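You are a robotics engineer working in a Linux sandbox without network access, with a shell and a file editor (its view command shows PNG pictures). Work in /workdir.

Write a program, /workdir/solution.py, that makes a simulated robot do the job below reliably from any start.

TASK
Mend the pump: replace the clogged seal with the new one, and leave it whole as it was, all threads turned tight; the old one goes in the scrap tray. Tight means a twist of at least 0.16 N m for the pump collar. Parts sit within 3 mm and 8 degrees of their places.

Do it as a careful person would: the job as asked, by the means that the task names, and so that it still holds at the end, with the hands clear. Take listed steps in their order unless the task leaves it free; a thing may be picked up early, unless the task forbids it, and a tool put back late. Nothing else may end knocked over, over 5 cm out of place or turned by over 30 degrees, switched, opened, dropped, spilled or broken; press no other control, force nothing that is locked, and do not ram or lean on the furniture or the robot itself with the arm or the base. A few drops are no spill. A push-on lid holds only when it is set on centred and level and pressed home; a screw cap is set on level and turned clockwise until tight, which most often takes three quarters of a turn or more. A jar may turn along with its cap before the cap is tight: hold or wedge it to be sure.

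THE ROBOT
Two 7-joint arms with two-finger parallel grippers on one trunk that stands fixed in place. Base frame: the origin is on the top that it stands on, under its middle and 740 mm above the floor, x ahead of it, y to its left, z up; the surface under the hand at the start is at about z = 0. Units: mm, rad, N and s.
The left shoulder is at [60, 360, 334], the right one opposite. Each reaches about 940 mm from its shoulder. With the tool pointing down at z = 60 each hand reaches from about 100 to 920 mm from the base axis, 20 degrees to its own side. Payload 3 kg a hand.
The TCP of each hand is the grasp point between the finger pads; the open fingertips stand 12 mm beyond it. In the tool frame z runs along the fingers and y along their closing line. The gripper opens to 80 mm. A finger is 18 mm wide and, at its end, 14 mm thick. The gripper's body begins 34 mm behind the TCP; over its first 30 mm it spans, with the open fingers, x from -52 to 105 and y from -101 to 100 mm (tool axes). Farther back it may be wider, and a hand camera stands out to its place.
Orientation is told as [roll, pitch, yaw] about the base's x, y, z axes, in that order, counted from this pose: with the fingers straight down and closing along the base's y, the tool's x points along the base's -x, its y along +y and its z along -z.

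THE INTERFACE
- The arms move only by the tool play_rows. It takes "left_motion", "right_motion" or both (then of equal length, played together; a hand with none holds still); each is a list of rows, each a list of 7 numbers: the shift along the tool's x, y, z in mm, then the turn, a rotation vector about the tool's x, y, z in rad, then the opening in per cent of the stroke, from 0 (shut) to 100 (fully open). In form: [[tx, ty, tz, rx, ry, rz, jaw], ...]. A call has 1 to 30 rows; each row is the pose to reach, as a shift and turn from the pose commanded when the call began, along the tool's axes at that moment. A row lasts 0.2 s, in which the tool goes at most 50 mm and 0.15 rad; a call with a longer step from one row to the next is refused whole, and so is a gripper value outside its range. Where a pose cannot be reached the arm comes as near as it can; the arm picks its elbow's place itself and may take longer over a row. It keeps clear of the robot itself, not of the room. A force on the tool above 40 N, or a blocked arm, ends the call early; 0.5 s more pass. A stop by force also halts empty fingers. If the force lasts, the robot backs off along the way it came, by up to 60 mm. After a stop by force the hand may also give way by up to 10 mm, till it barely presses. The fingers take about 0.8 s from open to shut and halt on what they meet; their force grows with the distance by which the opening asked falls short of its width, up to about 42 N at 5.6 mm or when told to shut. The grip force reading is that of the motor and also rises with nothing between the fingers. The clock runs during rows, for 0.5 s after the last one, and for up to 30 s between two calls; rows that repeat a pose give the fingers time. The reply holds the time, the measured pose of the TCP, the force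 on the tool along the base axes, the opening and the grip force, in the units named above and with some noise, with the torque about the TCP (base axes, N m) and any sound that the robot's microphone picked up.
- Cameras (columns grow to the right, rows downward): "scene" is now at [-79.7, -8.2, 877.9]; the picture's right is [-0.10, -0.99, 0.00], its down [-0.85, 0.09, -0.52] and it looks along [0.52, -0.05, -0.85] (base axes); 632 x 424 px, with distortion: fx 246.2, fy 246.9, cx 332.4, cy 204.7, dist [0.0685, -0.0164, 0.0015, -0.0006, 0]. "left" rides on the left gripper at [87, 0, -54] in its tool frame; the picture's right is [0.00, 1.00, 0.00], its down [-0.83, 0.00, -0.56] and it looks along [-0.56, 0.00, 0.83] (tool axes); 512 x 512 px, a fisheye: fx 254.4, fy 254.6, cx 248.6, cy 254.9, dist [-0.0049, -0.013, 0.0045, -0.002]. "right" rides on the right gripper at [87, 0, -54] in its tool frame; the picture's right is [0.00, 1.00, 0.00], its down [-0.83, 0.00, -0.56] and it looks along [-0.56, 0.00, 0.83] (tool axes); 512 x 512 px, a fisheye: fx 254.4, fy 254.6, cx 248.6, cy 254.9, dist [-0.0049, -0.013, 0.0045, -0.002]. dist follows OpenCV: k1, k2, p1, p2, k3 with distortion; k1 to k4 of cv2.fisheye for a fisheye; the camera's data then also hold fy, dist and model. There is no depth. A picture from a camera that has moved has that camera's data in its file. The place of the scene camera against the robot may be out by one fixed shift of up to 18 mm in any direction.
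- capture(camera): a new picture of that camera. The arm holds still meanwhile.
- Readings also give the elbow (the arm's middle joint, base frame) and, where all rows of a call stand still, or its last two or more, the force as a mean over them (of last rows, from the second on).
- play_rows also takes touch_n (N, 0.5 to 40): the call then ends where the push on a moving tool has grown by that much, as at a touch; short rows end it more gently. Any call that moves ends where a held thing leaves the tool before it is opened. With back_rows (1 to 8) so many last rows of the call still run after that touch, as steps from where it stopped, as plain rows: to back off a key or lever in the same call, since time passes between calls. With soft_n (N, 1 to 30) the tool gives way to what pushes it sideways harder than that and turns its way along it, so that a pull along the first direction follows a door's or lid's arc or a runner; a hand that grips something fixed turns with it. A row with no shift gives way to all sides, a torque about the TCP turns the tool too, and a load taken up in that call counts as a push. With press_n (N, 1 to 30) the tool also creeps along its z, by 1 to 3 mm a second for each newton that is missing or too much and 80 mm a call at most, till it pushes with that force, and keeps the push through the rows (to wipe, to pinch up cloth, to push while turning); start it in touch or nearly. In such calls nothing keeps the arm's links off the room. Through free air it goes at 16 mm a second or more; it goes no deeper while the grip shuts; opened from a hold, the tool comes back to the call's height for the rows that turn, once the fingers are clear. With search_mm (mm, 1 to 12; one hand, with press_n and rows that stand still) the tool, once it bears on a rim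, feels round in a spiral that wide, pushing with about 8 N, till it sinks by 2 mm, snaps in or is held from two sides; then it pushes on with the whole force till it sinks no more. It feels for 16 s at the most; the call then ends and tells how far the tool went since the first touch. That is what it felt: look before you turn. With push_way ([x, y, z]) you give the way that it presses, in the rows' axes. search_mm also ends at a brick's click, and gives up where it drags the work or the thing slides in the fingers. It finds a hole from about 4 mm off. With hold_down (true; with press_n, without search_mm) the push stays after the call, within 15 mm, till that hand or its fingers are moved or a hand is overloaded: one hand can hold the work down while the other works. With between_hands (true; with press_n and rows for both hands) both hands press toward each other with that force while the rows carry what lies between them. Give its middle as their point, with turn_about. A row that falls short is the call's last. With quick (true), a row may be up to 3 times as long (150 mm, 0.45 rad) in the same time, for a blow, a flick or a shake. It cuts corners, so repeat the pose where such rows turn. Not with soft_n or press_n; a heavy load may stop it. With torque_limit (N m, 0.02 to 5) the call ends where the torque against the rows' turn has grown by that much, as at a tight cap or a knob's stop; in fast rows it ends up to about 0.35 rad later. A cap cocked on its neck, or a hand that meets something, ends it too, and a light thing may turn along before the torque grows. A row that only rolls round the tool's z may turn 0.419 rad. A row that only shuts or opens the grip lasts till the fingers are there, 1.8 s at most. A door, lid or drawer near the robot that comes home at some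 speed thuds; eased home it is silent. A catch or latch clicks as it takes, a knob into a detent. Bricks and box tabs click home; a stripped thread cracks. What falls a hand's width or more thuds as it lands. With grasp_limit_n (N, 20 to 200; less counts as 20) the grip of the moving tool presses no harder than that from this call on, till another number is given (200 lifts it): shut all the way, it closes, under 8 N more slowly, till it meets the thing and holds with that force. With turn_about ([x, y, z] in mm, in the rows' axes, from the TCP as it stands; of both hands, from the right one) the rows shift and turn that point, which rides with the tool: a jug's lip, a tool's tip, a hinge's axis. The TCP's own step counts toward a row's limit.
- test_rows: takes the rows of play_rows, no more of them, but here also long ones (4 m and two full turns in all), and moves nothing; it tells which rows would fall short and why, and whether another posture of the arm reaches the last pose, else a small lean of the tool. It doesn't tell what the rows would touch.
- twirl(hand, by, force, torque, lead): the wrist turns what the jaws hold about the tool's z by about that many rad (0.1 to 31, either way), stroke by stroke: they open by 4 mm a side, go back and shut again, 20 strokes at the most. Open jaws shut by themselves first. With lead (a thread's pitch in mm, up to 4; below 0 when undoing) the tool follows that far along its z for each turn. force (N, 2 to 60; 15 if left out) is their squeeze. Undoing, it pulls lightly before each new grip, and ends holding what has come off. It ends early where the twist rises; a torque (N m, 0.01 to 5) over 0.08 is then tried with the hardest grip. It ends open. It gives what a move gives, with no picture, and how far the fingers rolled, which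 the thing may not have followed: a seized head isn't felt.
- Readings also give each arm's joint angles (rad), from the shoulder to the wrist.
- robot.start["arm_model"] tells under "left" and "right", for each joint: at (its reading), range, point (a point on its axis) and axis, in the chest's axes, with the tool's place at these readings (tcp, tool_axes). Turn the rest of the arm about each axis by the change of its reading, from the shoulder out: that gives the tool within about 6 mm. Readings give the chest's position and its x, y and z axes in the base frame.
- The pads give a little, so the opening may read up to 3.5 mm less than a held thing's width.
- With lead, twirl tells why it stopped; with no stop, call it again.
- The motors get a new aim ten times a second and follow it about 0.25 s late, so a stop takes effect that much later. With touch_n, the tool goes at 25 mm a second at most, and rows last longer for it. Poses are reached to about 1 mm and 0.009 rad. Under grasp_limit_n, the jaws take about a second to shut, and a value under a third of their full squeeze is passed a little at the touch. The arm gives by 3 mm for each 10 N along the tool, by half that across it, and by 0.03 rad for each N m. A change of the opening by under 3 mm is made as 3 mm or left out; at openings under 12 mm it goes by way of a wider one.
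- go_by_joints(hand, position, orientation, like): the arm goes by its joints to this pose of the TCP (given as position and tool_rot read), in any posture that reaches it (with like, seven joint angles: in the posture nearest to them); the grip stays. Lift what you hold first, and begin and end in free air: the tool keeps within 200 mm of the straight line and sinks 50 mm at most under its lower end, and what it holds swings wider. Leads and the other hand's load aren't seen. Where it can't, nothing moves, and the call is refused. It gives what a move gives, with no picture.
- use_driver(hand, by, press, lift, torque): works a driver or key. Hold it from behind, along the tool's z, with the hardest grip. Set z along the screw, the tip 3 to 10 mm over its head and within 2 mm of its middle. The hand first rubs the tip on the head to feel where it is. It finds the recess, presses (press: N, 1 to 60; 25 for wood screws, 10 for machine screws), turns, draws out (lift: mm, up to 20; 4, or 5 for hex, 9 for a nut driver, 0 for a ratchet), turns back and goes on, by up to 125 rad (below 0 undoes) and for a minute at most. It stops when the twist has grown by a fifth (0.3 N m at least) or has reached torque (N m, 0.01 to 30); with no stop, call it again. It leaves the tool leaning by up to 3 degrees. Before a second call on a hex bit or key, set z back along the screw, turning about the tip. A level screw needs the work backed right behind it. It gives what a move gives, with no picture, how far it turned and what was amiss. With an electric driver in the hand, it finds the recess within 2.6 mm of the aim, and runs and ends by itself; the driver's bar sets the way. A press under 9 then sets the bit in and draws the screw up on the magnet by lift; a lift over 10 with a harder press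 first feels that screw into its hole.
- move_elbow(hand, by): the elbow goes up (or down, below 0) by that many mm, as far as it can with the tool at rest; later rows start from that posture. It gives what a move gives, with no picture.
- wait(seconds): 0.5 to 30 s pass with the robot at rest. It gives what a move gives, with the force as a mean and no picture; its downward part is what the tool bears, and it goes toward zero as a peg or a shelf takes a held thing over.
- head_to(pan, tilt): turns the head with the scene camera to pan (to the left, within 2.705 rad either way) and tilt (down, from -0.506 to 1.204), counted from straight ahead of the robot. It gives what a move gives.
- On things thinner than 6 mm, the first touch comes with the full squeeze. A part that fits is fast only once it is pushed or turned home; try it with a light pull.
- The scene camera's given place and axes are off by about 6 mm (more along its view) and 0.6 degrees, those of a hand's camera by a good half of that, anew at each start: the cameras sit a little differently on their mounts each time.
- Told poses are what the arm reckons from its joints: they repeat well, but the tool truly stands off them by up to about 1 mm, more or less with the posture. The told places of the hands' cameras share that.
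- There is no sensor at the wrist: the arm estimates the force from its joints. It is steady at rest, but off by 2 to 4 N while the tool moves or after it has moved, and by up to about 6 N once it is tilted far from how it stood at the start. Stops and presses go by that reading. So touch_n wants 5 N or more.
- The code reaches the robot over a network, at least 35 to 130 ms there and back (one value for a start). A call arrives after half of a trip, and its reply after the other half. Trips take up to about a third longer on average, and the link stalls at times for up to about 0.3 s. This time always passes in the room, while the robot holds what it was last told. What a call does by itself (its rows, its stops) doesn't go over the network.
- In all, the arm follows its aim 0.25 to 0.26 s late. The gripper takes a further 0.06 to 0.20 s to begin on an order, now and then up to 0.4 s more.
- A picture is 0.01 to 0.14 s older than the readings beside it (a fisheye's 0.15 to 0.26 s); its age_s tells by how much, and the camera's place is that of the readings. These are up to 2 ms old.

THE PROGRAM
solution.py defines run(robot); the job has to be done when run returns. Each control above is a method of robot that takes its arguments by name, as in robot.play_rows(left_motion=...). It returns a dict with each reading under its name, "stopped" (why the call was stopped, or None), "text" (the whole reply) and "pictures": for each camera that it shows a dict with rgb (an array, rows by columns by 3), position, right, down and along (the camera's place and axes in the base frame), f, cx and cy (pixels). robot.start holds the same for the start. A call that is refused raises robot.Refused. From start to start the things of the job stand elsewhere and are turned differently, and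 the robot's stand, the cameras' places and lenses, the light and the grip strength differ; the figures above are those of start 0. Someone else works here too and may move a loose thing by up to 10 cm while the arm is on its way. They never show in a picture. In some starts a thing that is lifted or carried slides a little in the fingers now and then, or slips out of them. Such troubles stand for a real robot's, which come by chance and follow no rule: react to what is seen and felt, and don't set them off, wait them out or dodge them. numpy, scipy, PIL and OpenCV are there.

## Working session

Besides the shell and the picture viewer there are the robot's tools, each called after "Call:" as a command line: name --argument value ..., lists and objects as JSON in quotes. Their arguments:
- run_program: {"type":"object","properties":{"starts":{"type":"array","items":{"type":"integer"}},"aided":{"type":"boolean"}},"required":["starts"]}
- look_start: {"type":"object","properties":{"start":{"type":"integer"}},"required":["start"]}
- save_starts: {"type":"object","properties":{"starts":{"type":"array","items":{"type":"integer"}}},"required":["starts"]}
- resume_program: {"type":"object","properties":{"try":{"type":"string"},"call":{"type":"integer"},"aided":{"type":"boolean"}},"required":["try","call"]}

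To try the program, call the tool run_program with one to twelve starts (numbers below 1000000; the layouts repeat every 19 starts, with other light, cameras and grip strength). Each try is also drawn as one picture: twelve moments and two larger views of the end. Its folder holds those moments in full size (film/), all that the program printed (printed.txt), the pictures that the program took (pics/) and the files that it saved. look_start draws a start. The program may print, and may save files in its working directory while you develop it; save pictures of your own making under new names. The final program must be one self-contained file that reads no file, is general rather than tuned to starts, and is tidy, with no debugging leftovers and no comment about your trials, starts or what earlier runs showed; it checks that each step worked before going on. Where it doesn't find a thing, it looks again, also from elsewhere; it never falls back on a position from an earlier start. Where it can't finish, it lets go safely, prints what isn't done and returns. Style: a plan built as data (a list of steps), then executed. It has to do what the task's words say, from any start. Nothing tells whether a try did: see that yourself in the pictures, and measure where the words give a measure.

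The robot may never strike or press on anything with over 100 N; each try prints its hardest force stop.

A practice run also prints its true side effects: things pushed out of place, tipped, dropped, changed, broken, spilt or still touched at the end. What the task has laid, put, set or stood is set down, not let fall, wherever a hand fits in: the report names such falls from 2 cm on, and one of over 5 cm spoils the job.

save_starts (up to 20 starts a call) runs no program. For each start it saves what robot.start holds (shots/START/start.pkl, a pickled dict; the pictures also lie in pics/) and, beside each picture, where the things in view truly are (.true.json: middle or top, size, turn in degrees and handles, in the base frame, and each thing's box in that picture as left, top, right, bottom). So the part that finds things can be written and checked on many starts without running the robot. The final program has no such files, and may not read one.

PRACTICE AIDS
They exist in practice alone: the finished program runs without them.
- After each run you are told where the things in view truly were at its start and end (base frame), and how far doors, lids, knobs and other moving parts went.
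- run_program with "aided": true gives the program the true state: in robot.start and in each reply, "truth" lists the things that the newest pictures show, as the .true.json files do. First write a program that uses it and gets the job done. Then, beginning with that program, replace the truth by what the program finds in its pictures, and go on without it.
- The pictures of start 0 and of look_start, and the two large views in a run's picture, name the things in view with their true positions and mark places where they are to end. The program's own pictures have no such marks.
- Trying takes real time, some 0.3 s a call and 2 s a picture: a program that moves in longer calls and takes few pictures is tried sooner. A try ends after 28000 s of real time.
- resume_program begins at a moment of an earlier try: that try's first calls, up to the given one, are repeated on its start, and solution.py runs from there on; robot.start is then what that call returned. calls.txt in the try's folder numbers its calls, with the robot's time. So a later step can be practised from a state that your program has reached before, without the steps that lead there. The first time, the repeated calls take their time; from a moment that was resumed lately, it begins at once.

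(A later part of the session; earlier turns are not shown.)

Call:
resume_program --try "011_start2" --call 225 --aided true

```text
start 2: the program ran to its end; ended at 486 s after 54 calls; force stops 0; side effects: mend collar is still touched; mend head is still touched; picture: runs/012_start2/film.png
truly, at the start (base frame, mm): new seal middle [245.0, -29.0, 8.0], turned -154.0 degrees; pump collar middle [170.0, 100.0, 100.0], turned -90.0 degrees; pump head middle [152.0, 100.0, 154.0], turned -90.0 degrees; scrap tray top [205.0, -137.0, 4.0], turned 97.0 degrees; pump leaflet middle [434.0, 31.0, 133.0], turned -85.0 degrees; scrap tray middle [205.0, -137.0, 13.0], turned 97.0 degrees
truly, at the end (base frame, mm): pump barrel middle [170.0, 100.0, 64.0], turned -92.0 degrees; pump plunger middle [170.0, 101.0, 105.0], turned -80.0 degrees; new seal middle [170.0, 101.0, 109.0], turned -155.0 degrees; pump spring middle [189.0, -29.0, 11.0], turned -89.0 degrees; pump collar middle [170.0, 100.0, 100.0], turned -20.0 degrees; pump head middle [396.0, 495.0, 371.0], turned -160.0 degrees; clogged seal middle [229.0, -125.0, 15.0], turned -88.0 degrees; scrap tray top [205.0, -137.0, 4.0], turned 97.0 degrees; green paint jug middle [170.0, 100.0, 46.0], turned -91.0 degrees; scrap tray middle [205.0, -137.0, 13.0], turned 97.0 degrees; pump leaflet middle [434.0, 31.0, 133.0], turned -85.0 degrees
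rest -2.971 -0.02 1.3 [-18.0, -90.0]
open -2.962 0.08 1.2 [-18.0, -90.0]
shut -2.962 0.08 1.2 [-18.0, -90.0]
undo -2.953 -0.17 1.2 [-18.0, -90.0]
undo -2.933 -0.11 1.0 [-17.0, -90.0]
undo -2.915 -0.1 0.5 [-16.0, -90.0]
undo -2.896 -0.15 0.8 [-15.0, -90.0]
undo -2.876 -0.22 1.2 [-14.0, -90.0]
undo -2.852 -0.23 0.8 [-13.0, -90.0]
undo -2.835 -0.17 1.3 [-12.0, -90.0]
undo -2.815 -0.29 0.6 [-11.0, -90.0]
undo -2.791 -0.26 1.0 [-9.0, -90.0]
undo -2.772 -0.19 -0.3 [-8.0, -90.0]
undo -2.751 -0.16 0.3 [-7.0, -90.0]
undo -2.73 -0.17 0.9 [-6.0, -90.0]
 -2.73 -0.17 0.9 [-6.0, -90.0]
do -2.735 0.17 0.6 [-6.0, -90.0]
do -2.756 0.21 1.2 [-7.0, -90.0]
do -2.775 0.24 0.3 [-9.0, -91.0]
do -2.794 0.34 0.1 [-10.0, -91.0]
do -2.814 0.31 -0.6 [-11.0, -91.0]
do -2.838 0.33 -0.4 [-12.0, -91.0]
do -2.856 0.39 -0.5 [-13.0, -91.0]
do -2.875 0.31 -0.2 [-14.0, -91.0]
do -2.896 0.24 0.9 [-16.0, -91.0]
do -2.915 0.25 0.2 [-17.0, -91.0]
do -2.939 0.3 0.7 [-18.0, -91.0]
do -2.958 0.38 0.9 [-19.0, -91.0]
do -2.969 0.64 0.7 [-20.0, -91.0]
do -2.973 1.2 0.5 [-20.0, -91.0]
do -3.0 0.92 0.9 [-20.0, -91.0]
do -3.017 0.89 0.6 [-20.0, -91.0]
do -3.035 0.97 0.8 [-20.0, -91.0]
do -3.065 0.81 0.5 [-20.0, -91.0]
do -3.077 0.81 0.8 [-20.0, -91.0]
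do -3.103 0.84 1.2 [-20.0, -91.0]
do -3.127 0.82 -0.2 [-20.0, -91.0]
do -3.142 0.8 -0.3 [-20.0, -91.0]
 -3.142 0.8 -0.3 [-20.0, -91.0]
more 3.088 0.66 -0.7 [-20.0, -91.0]
more 3.032 0.57 1.1 [-20.0, -91.0]
more 2.983 0.46 -0.3 [-20.0, -91.0]
more 2.927 0.41 0.0 [-20.0, -91.0]
more 2.871 0.21 -0.3 [-20.0, -91.0]
more 2.825 0.25 -0.8 [-20.0, -91.0]
more 2.799 1.04 0.1 [-20.0, -91.0]
more 2.742 0.92 1.3 [-20.0, -91.0]
more 2.698 0.86 -0.2 [-20.0, -91.0]
more 2.642 0.84 -0.7 [-20.0, -91.0]
more 2.59 0.71 -0.3 [-20.0, -91.0]
more 2.536 0.61 -0.4 [-20.0, -91.0]
 2.536 0.61 -0.4 [-20.0, -91.0]
```

```bash
cd /workdir; r=$(ls -d runs/* | tail -1); echo $r; cat $r/printed.txt | head -12
```

```text
runs/012_start2
rest -2.971 -0.02 1.3 [-18.0, -90.0]
open -2.962 0.08 1.2 [-18.0, -90.0]
shut -2.962 0.08 1.2 [-18.0, -90.0]
undo -2.953 -0.17 1.2 [-18.0, -90.0]
undo -2.933 -0.11 1.0 [-17.0, -90.0]
undo -2.915 -0.1 0.5 [-16.0, -90.0]
undo -2.896 -0.15 0.8 [-15.0, -90.0]
undo -2.876 -0.22 1.2 [-14.0, -90.0]
undo -2.852 -0.23 0.8 [-13.0, -90.0]
undo -2.835 -0.17 1.3 [-12.0, -90.0]
undo -2.815 -0.29 0.6 [-11.0, -90.0]
undo -2.791 -0.26 1.0 [-9.0, -90.0]
```

```bash
cd /workdir; ls; ls dev runs tmp; cat dev/lib0.py; cat dev/kin.py
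```

```text
__pycache__
dev
pics
runs
shots
solution.py
start0
tmp
dev:
cam.py
e1.py
e2.py
e3.py
e4.py
e5.py
e6.py
e7.py
e8.py
e9.py
kin.py
lay.py
lib0.py
mk.sh

runs:
002_start1
003_start2
004_start2
005_start2
006_start2
007_start2
008_start2
009_start2
010_start2
011_start2
012_start2

tmp:
hm.py
m1.png
m2.png
mont.py
s1.py
s2.py
import math, time, pickle
import numpy as np, cv2
from scipy.spatial.transform import Rotation as Rot
R0=np.diag([-1.,1.,-1.])
def rot(yaw=0,pitch=0,roll=0):
    return Rot.from_euler('xyz',[roll,pitch,yaw]).as_matrix()@R0
class Bot:
    def __init__(s,robot):
        s.r=robot; s.last=dict(robot.start); s.jaw={'left':100.,'right':100.}
        for h in s.jaw:
            w=s.last[h+'_gripper_width']; s.jaw[h]=min(100.,w/0.8)
        s.n=0
    def take(s,rep,tag=''):
        s.last.update(rep); s.n+=1
        return rep
    def pose(s,h):
        p=np.array(s.last[h+'_position'],float); r=s.last[h+'_tool_rot']
        return p,rot(r[2],r[1],r[0])
    def show(s,h,tag=''):
        l=s.last
        print(tag,'t',l['time_s'],l[h+'_position'],l[h+'_tool_rot'],'F',l[h+'_wrist_force'],'T',l[h+'_wrist_torque'],'w',l[h+'_gripper_width'],'g',l[h+'_grip_force'],'q',l[h+'_joint angles'],'stop',l['stopped'])
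    def rows_to(s,h,p=None,R=None,jaw=None,step=40.,astep=0.13,hold=0):
        p0,Rc=s.pose(h)
        p=p0 if p is None else np.array(p,float); R=Rc if R is None else R
        d=Rc.T@(p-p0); rv=Rot.from_matrix(Rc.T@R).as_rotvec()
        n=max(1,int(math.ceil(max(np.linalg.norm(d)/step,np.linalg.norm(rv)/astep))))
        j=s.jaw[h] if jaw is None else jaw/0.8
        s.jaw[h]=j
        rows=[[*map(float,d*k/n),*map(float,rv*k/n),float(j)] for k in range(1,n+1)]
        return rows+[rows[-1]]*hold
    def move(s,h,p=None,R=None,jaw=None,step=40.,astep=0.13,hold=0,**kw):
        p0,Rc=s.pose(h)
        p=p0 if p is None else np.array(p,float); R=Rc if R is None else R
        while True:
            rows=s.rows_to(h,p,R,jaw,step,astep,hold)
            rep=s.take(s.r.play_rows(**{h+'_motion':rows[:30]},**kw))
            if len(rows)<=30 or rep['stopped']: return rep
    def rel(s,h,rows,**kw):
        s.jaw[h]=rows[-1][6]
        return s.take(s.r.play_rows(**{h+'_motion':[[float(x) for x in r] for r in rows]},**kw))
    def cap(s,c):
        rep=s.take(s.r.capture(camera=c)); return rep['pictures'][c]
def tr(b,*names):
    for t in b.last.get('truth') or []:
        if not names or any(n in t['name'] for n in names):
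            print('   ',{k:v for k,v in t.items() if k not in('box',)})
def extra(rep):
    for l in rep['text'].split('\n'):
        if not l.startswith(('left_','right_','chest','head pan','time_s','left joints','right joints')): print('   |',l)
def lean(az,tilt,up=False):
    a=math.radians(az); t=math.radians(tilt); o=np.array([math.cos(a),math.sin(a),0])
    z=-(o*math.sin(t)+np.array([0,0,math.cos(t)])); x=o*math.cos(t)-np.array([0,0,math.sin(t)])
    if up: x=-x
    return np.c_[x,np.cross(z,x),z],o
import numpy as np, math
from scipy.spatial.transform import Rotation as Rot
def turn(a,t):
    x,y,z=a; c,s=math.cos(t),math.sin(t); C=1-c
    return np.array([[c+x*x*C,x*y*C-z*s,x*z*C+y*s],[y*x*C+z*s,c+y*y*C,y*z*C-x*s],[z*x*C-y*s,z*y*C+x*s,c+z*z*C]])
class Arm:
    def __init__(s,m,chest):
        s.at=np.array(m['at']); s.rng=np.array(m['range']); s.pt=np.array(m['point'])+chest
        s.ax=np.array(m['axis']); s.ax/=np.linalg.norm(s.ax,axis=1,keepdims=True)
        s.tcp=np.array(m['tcp'])+chest; s.R=Rot.from_matrix(np.array(m['tool_axes']).T).as_matrix()
    def fk(s,q):
        R=np.eye(3); t=np.zeros(3); P=np.empty((7,3)); A=np.empty((7,3))
        for i in range(7):
            P[i]=R@s.pt[i]+t; A[i]=R@s.ax[i]
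            R=R@turn(s.ax[i],q[i]-s.at[i]); t=P[i]-R@s.pt[i]
        return R@s.tcp+t,R@s.R,P,A
    def ik(s,p,R,q,margin=0.08,it=60):
        q=np.array(q,float); lo,hi=s.rng[:,0]+margin,s.rng[:,1]-margin
        for _ in range(it):
            t,Q,P,A=s.fk(q); E=R@Q.T
            w=np.array([E[2,1]-E[1,2],E[0,2]-E[2,0],E[1,0]-E[0,1]])/2; n=np.linalg.norm(w)
            ang=math.atan2(n,(np.trace(E)-1)/2)
            e=np.r_[(p-t)/300,w*ang/max(n,1e-9)]
            if np.abs(e).max()<1e-3: return q
            J=np.vstack([np.cross(A,t-P).T/300,A.T])
            for _ in range(2):
                d=J.T@np.linalg.solve(J@J.T+1e-3*np.eye(6),e)
                bad=((q<=lo)&(d<0))|((q>=hi)&(d>0))
                if not bad.any(): break
                J[:,bad]=0
            q=np.clip(q+d*min(1,0.4/max(np.abs(d).max(),1e-9)),lo,hi)
        return None
    def balls(s,q):
        t,R,P,A=s.fk(q); out=[]
        def cap(a,b,r,n): out.extend([*(a+(b-a)*k/max(n-1,1)),r] for k in range(n))
        cap(P[1],P[2],62,6); cap(P[3]-55*A[3],P[3]+55*A[3],60,3)
        ax=(P[4]-P[3]); d=A[4]*np.sign(A[4]@ax)
        cap(P[4]-384*d,P[4]-200*d,60,4)
        for sg in (1,-1): cap(P[4]-200*d+sg*35*A[5],P[4]+sg*65*A[5],45,5)
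        cap(P[4],P[4],55,1)
        cap(t-R[:,2]*140,t-R[:,2]*225,50,3)
        na=len(out)
        loc=[(0,y,z,32) for y in (-70,-35,0,35,70) for z in (-62,-80)]+[(87,0,-58,24),(55,0,-75,22)]+[(0,y,z,14) for y in (-35,35) for z in (-25,)]
        for x,y,z,r in loc: out.append([*(t+R@[x,y,z]),r])
        return np.array(out),na
def box_dist(B,c,half,yaw=0):
    d=(B[:,:3]-c)@turn([0,0,1],yaw); e=np.abs(d)-half
    return np.linalg.norm(np.maximum(e,0),axis=1)+np.minimum(e.max(1),0)-B[:,3]
def seg_dist(B,a,b,r):
    a=np.array(a,float); b=np.array(b,float); t=np.clip((B[:,:3]-a)@(b-a)/((b-a)@(b-a)),0,1)
    return np.linalg.norm(B[:,:3]-a-t[:,None]*(b-a),axis=1)-r-B[:,3]
def leaflet_dist(B,c,yaw):
    d=(B[:,:3]-[c[0],c[1],0])@turn([0,0,1],yaw+math.pi/2)
    n=np.array([-265,0,186.]); n/=np.linalg.norm(n)
    e=np.c_[(d-[-96,0,0])@n,np.abs(d[:,1])-210,d[:,2]-265,d[:,0]-96]
    return np.linalg.norm(np.maximum(e,0),axis=1)+np.minimum(e.max(1),0)-B[:,3]
def post_dist(B):
    return np.min([box_dist(B,[-35,0,55],[100,28,55]),seg_dist(B,[-10,0,0],[-10,0,30],50),seg_dist(B,[-15,0,100],[-120,0,850],25)],0)
def base_dist(B,sy):
    return np.min([box_dist(B,[20,sy*360,40],[115,95,40]),seg_dist(B,[50,sy*360,60],[60,sy*360,120],80),seg_dist(B,[60,sy*360,100],[60,sy*360,333],75)],0)
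```

```bash
cd /workdir; cat dev/cam.py dev/lay.py tmp/hm.py tmp/mont.py; cat shots/2/pics/000_scene.true.json | head -80
```

```text
import json, numpy as np, cv2, glob
def load(f):
    d=json.load(open(f[:-4]+'.json'))
    d={k:(np.array(v,float) if isinstance(v,list) else v) for k,v in d.items()}
    d['rgb']=cv2.imread(f)[:,:,::-1].copy(); return d
def axes(c): return np.array([c['right'],c['down'],c['along']])
def K(c): return np.array([[c['f'],0,c['cx']],[0,c['fy'],c['cy']],[0,0,1.]])
def project(c,P):
    P=np.asarray(P,float); sh=P.shape[:-1]
    q=(P.reshape(-1,3)-c['position'])@axes(c).T; k=c['dist']
    if c['model']=='fisheye':
        r=np.hypot(q[:,0],q[:,1])+1e-9; t=np.arctan2(r,q[:,2]); t2=t*t
        s=t*(1+t2*(k[0]+t2*(k[1]+t2*(k[2]+t2*k[3]))))/r; x,y=q[:,0]*s,q[:,1]*s
    else:
        a,b=q[:,0]/q[:,2],q[:,1]/q[:,2]; r2=a*a+b*b; s=1+r2*(k[0]+r2*(k[1]+r2*k[4]))
        x=a*s+2*k[2]*a*b+k[3]*(r2+2*a*a); y=b*s+k[2]*(r2+2*b*b)+2*k[3]*a*b
    return np.stack([c['f']*x+c['cx'],c['fy']*y+c['cy']],-1).reshape(*sh,2)
def ray(c,uv):
    uv=np.asarray(uv,float).reshape(-1,1,2)
    if c['model']=='fisheye': n=cv2.fisheye.undistortPoints(uv,K(c),c['dist'])
    else: n=cv2.undistortPoints(uv,K(c),c['dist'])
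    n=n.reshape(-1,2); d=np.c_[n,np.ones(len(n))]@axes(c)
    return d/np.linalg.norm(d,axis=1,keepdims=True)
def onplane(c,uv,z):
    d=ray(c,uv); return c['position']+d*((z-c['position'][2])/d[:,2])[:,None]
def tri(obs):
    A=np.zeros((3,3)); b=np.zeros(3)
    for c,uv in obs:
        d=ray(c,uv)[0]; M=np.eye(3)-np.outer(d,d); A+=M; b+=M@c['position']
    return np.linalg.solve(A,b)
def plane_view(c,o,u,v,W,H,s):
    a,b=np.meshgrid(np.arange(int(W/s))*s,np.arange(int(H/s))*s)
    P=np.array(o,float)+a[...,None]*np.array(u,float)+b[...,None]*np.array(v,float)
    m=project(c,P).astype(np.float32)
    return cv2.remap(c['rgb'],m[...,0],m[...,1],cv2.INTER_CUBIC)[:,:,::-1].copy()
def grid(im,x0,y0,s,step,sx=1,sy=1):
    H,W=im.shape[:2]
    for i in range(0,W):
        v=x0+sx*i*s
        if abs(v/step-round(v/step))<s/step/2: cv2.line(im,(i,0),(i,H),(0,200,255),1) if False else [cv2.circle(im,(i,j),0,(0,200,255),1) for j in range(0,H,4)]; cv2.putText(im,str(int(round(v))),(i+2,12),0,0.35,(0,255,255),1)
    for j in range(0,H):
        v=y0+sy*j*s
        if abs(v/step-round(v/step))<s/step/2: [cv2.circle(im,(i,j),0,(0,200,255),1) for i in range(0,W,4)]; cv2.putText(im,str(int(round(v))),(2,j-2),0,0.35,(0,255,255),1)
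    return im
import json,pickle,glob
def layout(i):
    T={}
    for f in glob.glob(f'shots/{i}/pics/*.true.json'):
        for t in json.load(open(f))['things']:
            if 'top' in t: T['tray']=(t['top'][:2],t['yaw'])
            else: T[t['name']]=(t['centre'][:2],t['yaw'])
    return dict(jug=T['pump collar'][0],seal=T['new seal'][0],tray=T['tray'],leaf=T['pump leaflet'])
def start(i): return pickle.load(open(f'shots/{i}/start.pkl','rb'))
import cv2,glob,sys
sys.path.insert(0,'tmp')
from mont import montage
run=glob.glob('runs/'+sys.argv[1]+'*')[0]
cols=int(sys.argv[2]); sc=float(sys.argv[3])
fs=[f for f in sorted(glob.glob(run+'/pics/*.png')) if '/000_' not in f]
if len(sys.argv)>4: fs=eval('fs['+sys.argv[4]+']')
ims=[]
for f in fs:
    i=cv2.imread(f)
    if 'scene' not in f: i=cv2.rotate(i,cv2.ROTATE_180)
    cv2.putText(i,f.split('/')[-1][:-4],(3,14),0,0.5,(0,255,255),1); ims.append(i)
montage(ims,cols,'tmp/m1.png',sc)
import sys, cv2, numpy as np
def montage(ims, cols, out, scale=1.0):
    h=max(i.shape[0] for i in ims); w=max(i.shape[1] for i in ims)
    rows=(len(ims)+cols-1)//cols
    M=np.zeros((rows*h, cols*w,3),np.uint8)
    for k,i in enumerate(ims):
        r,c=divmod(k,cols); M[r*h:r*h+i.shape[0], c*w:c*w+i.shape[1]]=i
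    if scale!=1: M=cv2.resize(M,None,fx=scale,fy=scale,interpolation=cv2.INTER_AREA if scale<1 else cv2.INTER_CUBIC)
    cv2.imwrite(out,M)
if __name__=='__main__':
    out=sys.argv[1]; cols=int(sys.argv[2]); scale=float(sys.argv[3])
    ims=[]
    for f in sys.argv[4:]:
        i=cv2.imread(f); cv2.putText(i,f[-28:],(3,14),0,0.45,(0,255,255),1); ims.append(i)
    montage(ims,cols,out,scale)
{"time_s": 0.0, "things": [{"name": "new seal", "centre": [245.0, -29.0, 8.0], "size": [26.0, 26.0, 16.0], "yaw": -154.0, "tilt": 0, "foot_top_z": [0.0, 16.0], "box": [336, 185, 345, 194]}, {"name": "pump collar", "centre": [170.0, 100.0, 100.0], "size": [43.0, 43.0, 40.0], "yaw": -90.0, "tilt": 0, "foot_top_z": [80.0, 120.0], "box": [285, 193, 303, 212]}, {"name": "pump head", "centre": [152.0, 100.0, 154.0], "size": [34.0, 69.0, 22.0], "yaw": -90.0, "tilt": 0, "foot_top_z": [143.0, 165.0], "box": [284, 187, 298, 214]}, {"name": "scrap tray", "top": [205.0, -137.0, 4.0], "size": [100.0, 80.0], "yaw": 97.0}, {"name": "pump leaflet", "centre": [434.0, 31.0, 133.0], "size": [420.0, 193.0, 265.0], "yaw": -85.0, "tilt": 0, "foot_top_z": [0.0, 265.0], "box": [235, 55, 404, 167]}, {"name": "scrap tray", "centre": [205.0, -137.0, 13.0], "size": [110.0, 90.0, 25.0], "yaw": 97.0, "tilt": 0, "foot_top_z": [0.0, 25.0], "box": [357, 187, 398, 220]}]}
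```

View /workdir/start0/pics/000_scene.png

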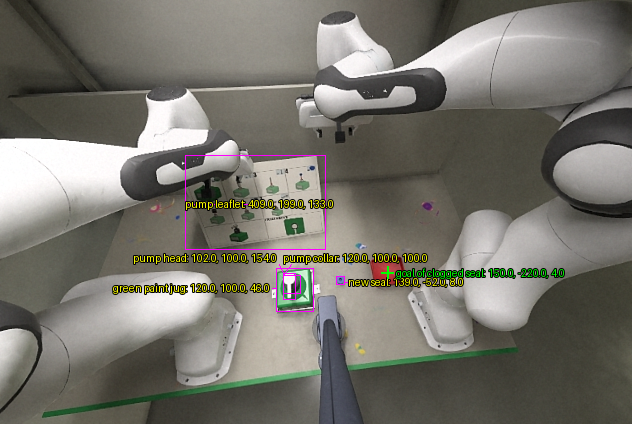

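```bash
cd /workdir; for i in 2 3 4 5; do echo "## e$i"; cat dev/e$i.py; done; ls runs/006_start2 runs/006_start2/film; cat runs/006_start2/printed.txt | cut -c1-330 | tail -40
```

```text
## e2
def run(robot):
    b=Bot(robot)
    for h in ('left','right'):
        p,R=b.pose(h); b.move(h,[p[0],p[1],400])
    b.move('left',[400,400,400])
    h='right'
    J=np.array([170.,100.])
    b.move(h,[260,-60,350],rot(0)); b.show(h)
    b.move(h,[*J,260],rot(0)); b.show(h)
    b.move(h,[*J,200],rot(0),hold=2); b.show(h); b.cap(h)
    b.move(h,[*J,157],rot(0),jaw=50,step=15,hold=2); b.show(h)
    b.move(h,[*J,157],rot(0),jaw=50,step=15,hold=2); b.show(h); b.cap(h)
    extra(b.rel(h,[[0,0,0,0,0,0,0]])); b.show(h,'closed')
    b.take(robot.wait(seconds=0.5)); b.show(h)
    b.cap(h)
    for k in range(12):
        rep=b.rel(h,[[0,0,-1,0,0,0,0],[0,0,-2,0,0,0,0],[0,0,-2,0,0,0,0],[0,0,-2,0,0,0,0]]); b.show(h,'pull'); extra(rep)
    b.cap(h); tr(b,'pump','jug','seal')
    b.rel(h,[[0,0,-10,0,0,0,0],[0,0,-20,0,0,0,0],[0,0,-30,0,0,0,0]]); b.show(h)
    b.cap(h); tr(b,'pump','jug','seal')
## e3
def run(robot):
    b=Bot(robot)
    for h in ('left','right'):
        p,R=b.pose(h); b.move(h,[p[0],p[1],400])
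    J=np.array([170.,100.])
    R,o=lean(60,45)
    b.move('left',[380,380,400],rot(-1.0)); b.show('left')
    b.move('left',[330,330,330],rot(-2.09)); b.show('left')
    rep=b.move('left',np.r_[J,85]+o*30-R[:,2]*230,R); b.show('left'); extra(rep)
    h='right'
    b.move(h,[260,-60,350],rot(0)); b.show(h)
    b.move(h,[*J,240],rot(0)); b.show(h)
    b.move(h,[*J,190],rot(0),hold=2); b.show(h); b.cap('left')
    b.move(h,[*J,190],rot(1.05),hold=2); b.show(h); b.cap('left')
    b.move(h,[*J,190],rot(2.62),hold=2); b.show(h); b.cap('left')
    b.move(h,[*J,190],rot(3.4),hold=2); b.show(h); b.cap('left')
    b.move(h,[*J,190],rot(4.19),hold=2); b.show(h); b.cap('left')
    rep=b.move('left',np.r_[J,85]+o*30-R[:,2]*150,R,hold=2); b.show('left'); extra(rep); b.cap('left'); b.cap('right')
    rep=b.move('left',np.r_[J,85]+o*30-R[:,2]*60,R,hold=2); b.show('left'); extra(rep); b.cap('left'); b.cap('right'); b.cap('scene')
    rep=robot.test_rows(left_motion=[[0,0,10*k,0,0,0,100] for k in range(1,9)]); print(rep)
## e4
def run(robot):
    b=Bot(robot)
    for h in ('left','right'):
        p,R=b.pose(h); b.move(h,[p[0],p[1],400])
    J=np.array([170.,100.])
    Rl,o=lean(15,20,True)
    b.move('left',[330,170,350],Rl); b.show('left')
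    b.move('left',np.r_[J,230],Rl); b.show('left'); b.cap('left')
    b.move('left',np.r_[J,190],Rl,jaw=50,hold=2); b.show('left'); b.cap('left')
    b.move('left',np.r_[J,158],Rl,step=10,hold=2); b.show('left'); b.cap('left')
    b.rel('left',[[0,0,0,0,0,0,0]]); b.show('left')
    b.move('left',np.r_[J,186],Rl,step=5,hold=2); b.show('left')
    R,o=lean(290,45)
    h='right'
    b.move(h,[400,-150,400],rot(1.0)); b.show(h)
    b.move(h,[330,-100,330],rot(1.9)); b.show(h)
    tip=np.r_[J,85]+o*25
    rep=b.move(h,tip-R[:,2]*12+o*70+[0,0,110],R); b.show(h); extra(rep)
    rep=b.move(h,tip-R[:,2]*12+o*60+[0,0,30],R,hold=1); b.show(h); extra(rep); b.cap(h)
    rep=b.move(h,tip-R[:,2]*12,R,jaw=50,step=15,hold=1); b.show(h); extra(rep); b.cap(h)
    rep=b.move(h,tip-R[:,2]*12-[0,0,30],R,step=3,touch_n=6); b.show(h); extra(rep)
    way=R.T@[0,0,-1.]
    rep=b.rel(h,[[0,0,0,0,0,0,50/0.8]]*6,press_n=20,hold_down=True,push_way=[float(x) for x in way]); b.show(h); extra(rep)
    b.cap(h); b.cap('left'); b.cap('scene')
    up=Rl.T@[0,0,1.]
    for k in range(12):
        rep=b.rel('left',[[*(up*1),0,0,0,0]]+[[*(up*2),0,0,0,0]]*3); b.show('left','pull'); b.show('right','   hold'); extra(rep)
    b.cap(h); b.cap('left'); tr(b,'pump','jug','seal')
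## e5
def run(robot):
    b=Bot(robot); b.jaw['left']=0
    J=np.array([170.,100.])
    Rl,o=lean(15,20,True)
    b.move('left',np.r_[J,260]); b.move('left',[350,330,380]); b.show('left'); 
    h='right'
    p,R=b.pose(h)
    b.move(h,p+[0,0,10],step=5); b.move(h,p+[20,-60,120]); b.move(h,p+[60,-100,260],jaw=80); b.show(h)
    rep=b.take(robot.go_by_joints(hand=h,position=[260,-60,380],orientation=[0,0,0],like=[0.574, -0.648, 0.365, 2.597, 0.236, 1.171, 0.777])); b.show(h); extra(rep)
    # left as observer
    R,o=lean(60,45)
    b.move('left',[330,330,350],rot(-2.09)); b.show('left')
    rep=b.move('left',np.r_[J,85]+o*30-R[:,2]*240,R); b.show('left'); extra(rep); b.cap('left')
    b.move(h,[*J,260],rot(1.57)); b.show(h)
    b.move(h,[*J,190],rot(1.57),jaw=34,hold=2); b.show(h); b.cap(h)
    b.move(h,[*J,135],rot(1.57),step=12,hold=2); b.show(h); b.cap(h)
    rep=b.rel(h,[[0,0,0,0,0,0,0]],grasp_limit_n=20); b.show(h,'closed'); extra(rep); b.cap(h); tr(b,'spring')
    rep=b.move(h,[*J,190],rot(1.57),step=6,hold=2); b.show(h); extra(rep); b.cap(h); b.cap('left'); tr(b,'spring','plunger')
    b.move(h,[190,-30,190],rot(1.57)); b.move(h,[190,-30,25],rot(1.57),hold=1); b.show(h); b.cap(h); tr(b,'spring')
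    rep=b.move(h,[190,-30,8],rot(1.57),step=2,touch_n=5); b.show(h); extra(rep)
    b.rel(h,[[0,0,0,0,0,0,45]]); b.move(h,[190,-30,60],rot(1.57),step=15); b.cap(h); tr(b,'spring')
    b.move(h,[190,-30,200],rot(1.57)); b.move(h,[*J,200],rot(1.57),jaw=60,hold=1); b.cap(h); b.cap('left')
    b.move(h,[*J,121],rot(1.57),step=15,hold=2); b.show(h); b.cap(h)
    rep=b.rel(h,[[0,0,0,0,0,0,0]],grasp_limit_n=200); b.show(h,'closed'); extra(rep); b.cap(h)
    for k in range(6):
        rep=b.rel(h,[[0,0,0,0,0,-0.05*(i+1),0] for i in range(4)]+[[0,0,0,0,0,-0.2,0]]*2); b.show(h,'turn'); extra(rep)
    b.cap(h); b.cap('left'); tr(b,'pump','jug','seal')
runs/006_start2:
calls.txt
film
film.png
pics
printed.txt
solution.py

runs/006_start2/film:
00_0s.png
01_6s.png
02_13s.png
03_13s.png
04_19s.png
05_24s.png
06_29s.png
07_35s.png
08_41s.png
09_41s.png
10_46s.png
11_46s.png
 t 14.9 [399.9, -150.3, 399.4] [0.0, -0.004, 1.002] F [-0.5, -1.2, 0.7] T [0.15, -0.14, 0.06] w 80.1 g 0.1 q [0.494, -0.501, 0.049, 2.396, 0.026, 1.243, -0.473] stop None
 t 16.9 [330.0, -100.0, 329.8] [0.005, 0.005, 1.899] F [-1.0, -1.9, -0.6] T [0.26, -0.12, 0.08] w 80.1 g 0.1 q [0.74, -0.529, 0.026, 2.597, 0.012, 1.08, -1.143] stop None
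 t 18.9 [205.9, 2.8, 204.8] [-0.012, -0.794, 1.928] F [-2.0, -6.3, 2.7] T [0.42, -0.24, -0.25] w 80.1 g 0.1 q [1.614, -0.361, -0.497, 2.862, 1.538, 0.379, -2.248] stop None
 t 20.3 [201.5, 12.2, 123.0] [0.005, -0.78, 1.918] F [-3.1, -2.7, 1.0] T [0.16, -0.29, -0.27] w 80.1 g 0.2 q [1.632, 0.002, -0.515, 2.759, 1.923, 0.574, -2.618] stop None
 t 24.4 [185.0, 58.8, 98.8] [0.007, -0.785, 1.916] F [-1.7, -2.8, 0.6] T [0.23, -0.22, -0.17] w 50.0 g 0.0 q [2.709, 0.934, -1.372, 2.728, 2.243, 1.286, -2.211] stop None
   | right hand out of reach, approached as far as the arm can: row 5 (row 5: the arm would meet the other arm; short by 12.0 mm and 0.0 rad)
 t 27.3 [183.9, 62.1, 85.2] [0.001, -0.785, 1.92] F [-2.1, -1.4, -0.2] T [0.15, -0.24, -0.07] w 50.0 g 0.2 q [2.833, 1.456, -1.299, 2.763, 2.529, 1.621, -1.918] stop stopped in row 7 (right hand): the force on the tool changed by as much as was asked; the commanded pose now lies on the row's line, as far along as the tool got
   | stopped in row 7 (right hand): the force on the tool changed by as much as was asked; the commanded pose now lies on the row's line, as far along as the tool got
 t 29.1 [184.1, 62.0, 85.1] [-0.002, -0.794, 1.922] F [-5.5, -2.7, 18.5] T [0.23, -0.24, -0.12] w 49.7 g 0.0 q [2.829, 1.45, -1.297, 2.765, 2.536, 1.621, -1.925] stop None
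pull t 30.8 [170.0, 100.1, 188.9] [-0.002, 0.35, 0.263] F [0.5, 2.2, -0.3] T [-0.19, -0.05, -0.05] w 33.6 g 30.9 q [0.524, -0.593, 0.557, 2.958, 0.782, 0.995, 0.709] stop None
   hold t 30.8 [184.1, 62.0, 85.1] [-0.002, -0.794, 1.922] F [-5.6, -2.6, 18.5] T [0.22, -0.26, -0.12] w 49.7 g 0.1 q [2.829, 1.45, -1.297, 2.765, 2.536, 1.621, -1.925] stop None
pull t 32.2 [169.6, 100.3, 189.0] [-0.002, 0.35, 0.263] F [1.1, 2.1, -6.7] T [-0.19, -0.07, -0.06] w 33.6 g 31.2 q [0.524, -0.595, 0.557, 2.96, 0.782, 0.997, 0.71] stop None
   hold t 32.2 [184.1, 62.0, 85.1] [-0.002, -0.794, 1.922] F [-5.6, -2.8, 18.4] T [0.24, -0.24, -0.14] w 49.7 g 0.0 q [2.829, 1.45, -1.297, 2.765, 2.536, 1.623, -1.925] stop None
pull t 33.6 [169.3, 100.4, 188.9] [0.0, 0.35, 0.263] F [1.9, 1.6, -14.2] T [-0.17, 0.0, -0.1] w 33.6 g 30.7 q [0.525, -0.597, 0.557, 2.96, 0.782, 0.998, 0.712] stop None
   hold t 33.6 [184.1, 62.0, 85.1] [-0.002, -0.794, 1.922] F [-5.5, -2.7, 18.9] T [0.22, -0.25, -0.12] w 49.7 g 0.1 q [2.829, 1.45, -1.297, 2.765, 2.536, 1.623, -1.925] stop None
pull t 35.0 [169.5, 99.9, 189.9] [-0.002, 0.35, 0.263] F [2.0, 1.8, -17.2] T [-0.17, 0.01, -0.09] w 33.6 g 30.7 q [0.525, -0.599, 0.555, 2.958, 0.782, 1.0, 0.712] stop None
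   hold t 35.0 [184.2, 62.0, 85.1] [-0.002, -0.794, 1.922] F [-5.5, -2.7, 18.7] T [0.23, -0.24, -0.12] w 49.7 g 0.1 q [2.829, 1.45, -1.297, 2.765, 2.536, 1.623, -1.925] stop None
pull t 36.4 [169.9, 100.1, 192.2] [-0.002, 0.35, 0.263] F [1.0, 1.9, -17.6] T [-0.26, -0.02, -0.07] w 33.6 g 31.3 q [0.524, -0.606, 0.553, 2.957, 0.777, 1.009, 0.714] stop None
   hold t 36.4 [184.2, 62.0, 85.1] [-0.002, -0.794, 1.922] F [-5.4, -2.7, 18.5] T [0.24, -0.27, -0.14] w 49.7 g 0.0 q [2.829, 1.45, -1.297, 2.765, 2.536, 1.621, -1.925] stop None
pull t 37.8 [171.0, 100.0, 198.9] [-0.004, 0.35, 0.263] F [1.4, 0.7, -0.9] T [-0.01, 0.1, -0.05] w 33.6 g 31.0 q [0.522, -0.627, 0.543, 2.951, 0.764, 1.035, 0.723] stop None
   hold t 37.8 [184.2, 62.0, 85.1] [-0.002, -0.794, 1.922] F [-5.3, -2.7, 18.5] T [0.24, -0.25, -0.15] w 49.7 g 0.1 q [2.829, 1.45, -1.297, 2.765, 2.536, 1.623, -1.925] stop None
   | heard: pop
pull t 39.2 [170.4, 100.5, 201.1] [-0.002, 0.35, 0.263] F [0.9, 0.5, -0.5] T [0.04, -0.12, -0.2] w 33.6 g 31.2 q [0.522, -0.634, 0.539, 2.95, 0.761, 1.044, 0.724] stop None
   hold t 39.2 [184.2, 62.0, 85.1] [-0.002, -0.794, 1.922] F [-5.3, -2.5, 18.5] T [0.24, -0.25, -0.12] w 49.7 g 0.1 q [2.829, 1.45, -1.297, 2.765, 2.536, 1.623, -1.925] stop None
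pull t 40.6 [170.1, 100.5, 202.5] [-0.002, 0.35, 0.263] F [1.3, 0.3, -0.8] T [0.0, -0.04, -0.12] w 33.6 g 30.4 q [0.524, -0.641, 0.538, 2.95, 0.759, 1.051, 0.726] stop None
   hold t 40.6 [184.2, 62.0, 85.1] [-0.002, -0.794, 1.922] F [-5.3, -2.6, 18.6] T [0.23, -0.25, -0.13] w 49.7 g 0.1 q [2.829, 1.45, -1.297, 2.765, 2.536, 1.623, -1.925] stop None
pull t 42.0 [170.2, 100.0, 204.9] [-0.002, 0.35, 0.263] F [1.1, 0.7, -0.3] T [-0.03, -0.05, -0.05] w 33.6 g 31.4 q [0.524, -0.646, 0.536, 2.946, 0.756, 1.058, 0.731] stop None
   hold t 42.0 [184.3, 62.0, 85.1] [-0.002, -0.794, 1.922] F [-5.3, -2.5, 18.5] T [0.23, -0.26, -0.13] w 49.7 g 0.0 q [2.829, 1.452, -1.297, 2.765, 2.536, 1.623, -1.925] stop None
pull t 43.4 [170.2, 99.9, 206.9] [-0.002, 0.35, 0.263] F [1.3, 0.9, -0.5] T [0.0, 0.02, -0.05] w 33.6 g 31.3 q [0.524, -0.653, 0.532, 2.944, 0.752, 1.066, 0.733] stop None
   hold t 43.4 [184.3, 62.0, 85.1] [-0.002, -0.794, 1.922] F [-5.2, -2.5, 18.7] T [0.22, -0.25, -0.08] w 49.7 g 0.1 q [2.829, 1.452, -1.297, 2.765, 2.536, 1.623, -1.925] stop None
pull t 44.7 [170.1, 100.2, 208.7] [-0.002, 0.35, 0.263] F [1.7, 0.7, -1.2] T [-0.08, 0.11, -0.02] w 33.6 g 31.1 q [0.524, -0.658, 0.531, 2.943, 0.749, 1.073, 0.737] stop None
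   hold t 44.7 [184.3, 62.0, 85.1] [-0.002, -0.794, 1.922] F [-5.1, -2.6, 18.6] T [0.23, -0.24, -0.1] w 49.7 g 0.0 q [2.829, 1.452, -1.297, 2.765, 2.536, 1.623, -1.925] stop None
pull t 46.1 [170.2, 100.1, 210.7] [-0.002, 0.35, 0.263] F [1.8, 1.1, -1.1] T [-0.17, 0.11, 0.01] w 33.6 g 31.3 q [0.524, -0.665, 0.527, 2.941, 0.747, 1.082, 0.738] stop None
   hold t 46.1 [184.3, 62.0, 85.1] [-0.002, -0.794, 1.922] F [-5.1, -2.9, 18.6] T [0.24, -0.24, -0.09] w 49.7 g 0.0 q [2.829, 1.452, -1.297, 2.765, 2.536, 1.623, -1.925] stop None
    {'name': 'pump plunger', 'centre': [170.0, 100.0, 105.0], 'size': [18.0, 18.0, 94.0], 'yaw': -90.0, 'tilt': 0, 'foot_top_z': [58.0, 152.0]}
    {'name': 'pump spring', 'centre': [170.0, 101.0, 131.0], 'size': [18.0, 18.0, 22.0], 'yaw': -90.0, 'tilt': 0, 'foot_top_z': [120.0, 142.0]}
    {'name': 'pump collar', 'centre': [170.0, 101.0, 100.0], 'size': [43.0, 43.0, 40.0], 'yaw': -90.0, 'tilt': 0, 'foot_top_z': [80.0, 120.0]}
    {'name': 'pump head', 'centre': [152.0, 100.0, 207.0], 'size': [34.0, 69.0, 22.0], 'yaw': -89.0, 'tilt': 0, 'foot_top_z': [196.0, 218.0]}
    {'name': 'green paint jug', 'centre': [170.0, 101.0, 46.0], 'size': [110.0, 110.0, 92.0], 'yaw': -90.0, 'tilt': 0, 'foot_top_z': [0.0, 92.0]}
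    {'name': 'pump leaflet', 'centre': [434.0, 31.0, 133.0], 'size': [420.0, 193.0, 265.0], 'yaw': -85.0, 'tilt': 0, 'foot_top_z': [0.0, 265.0]}
```

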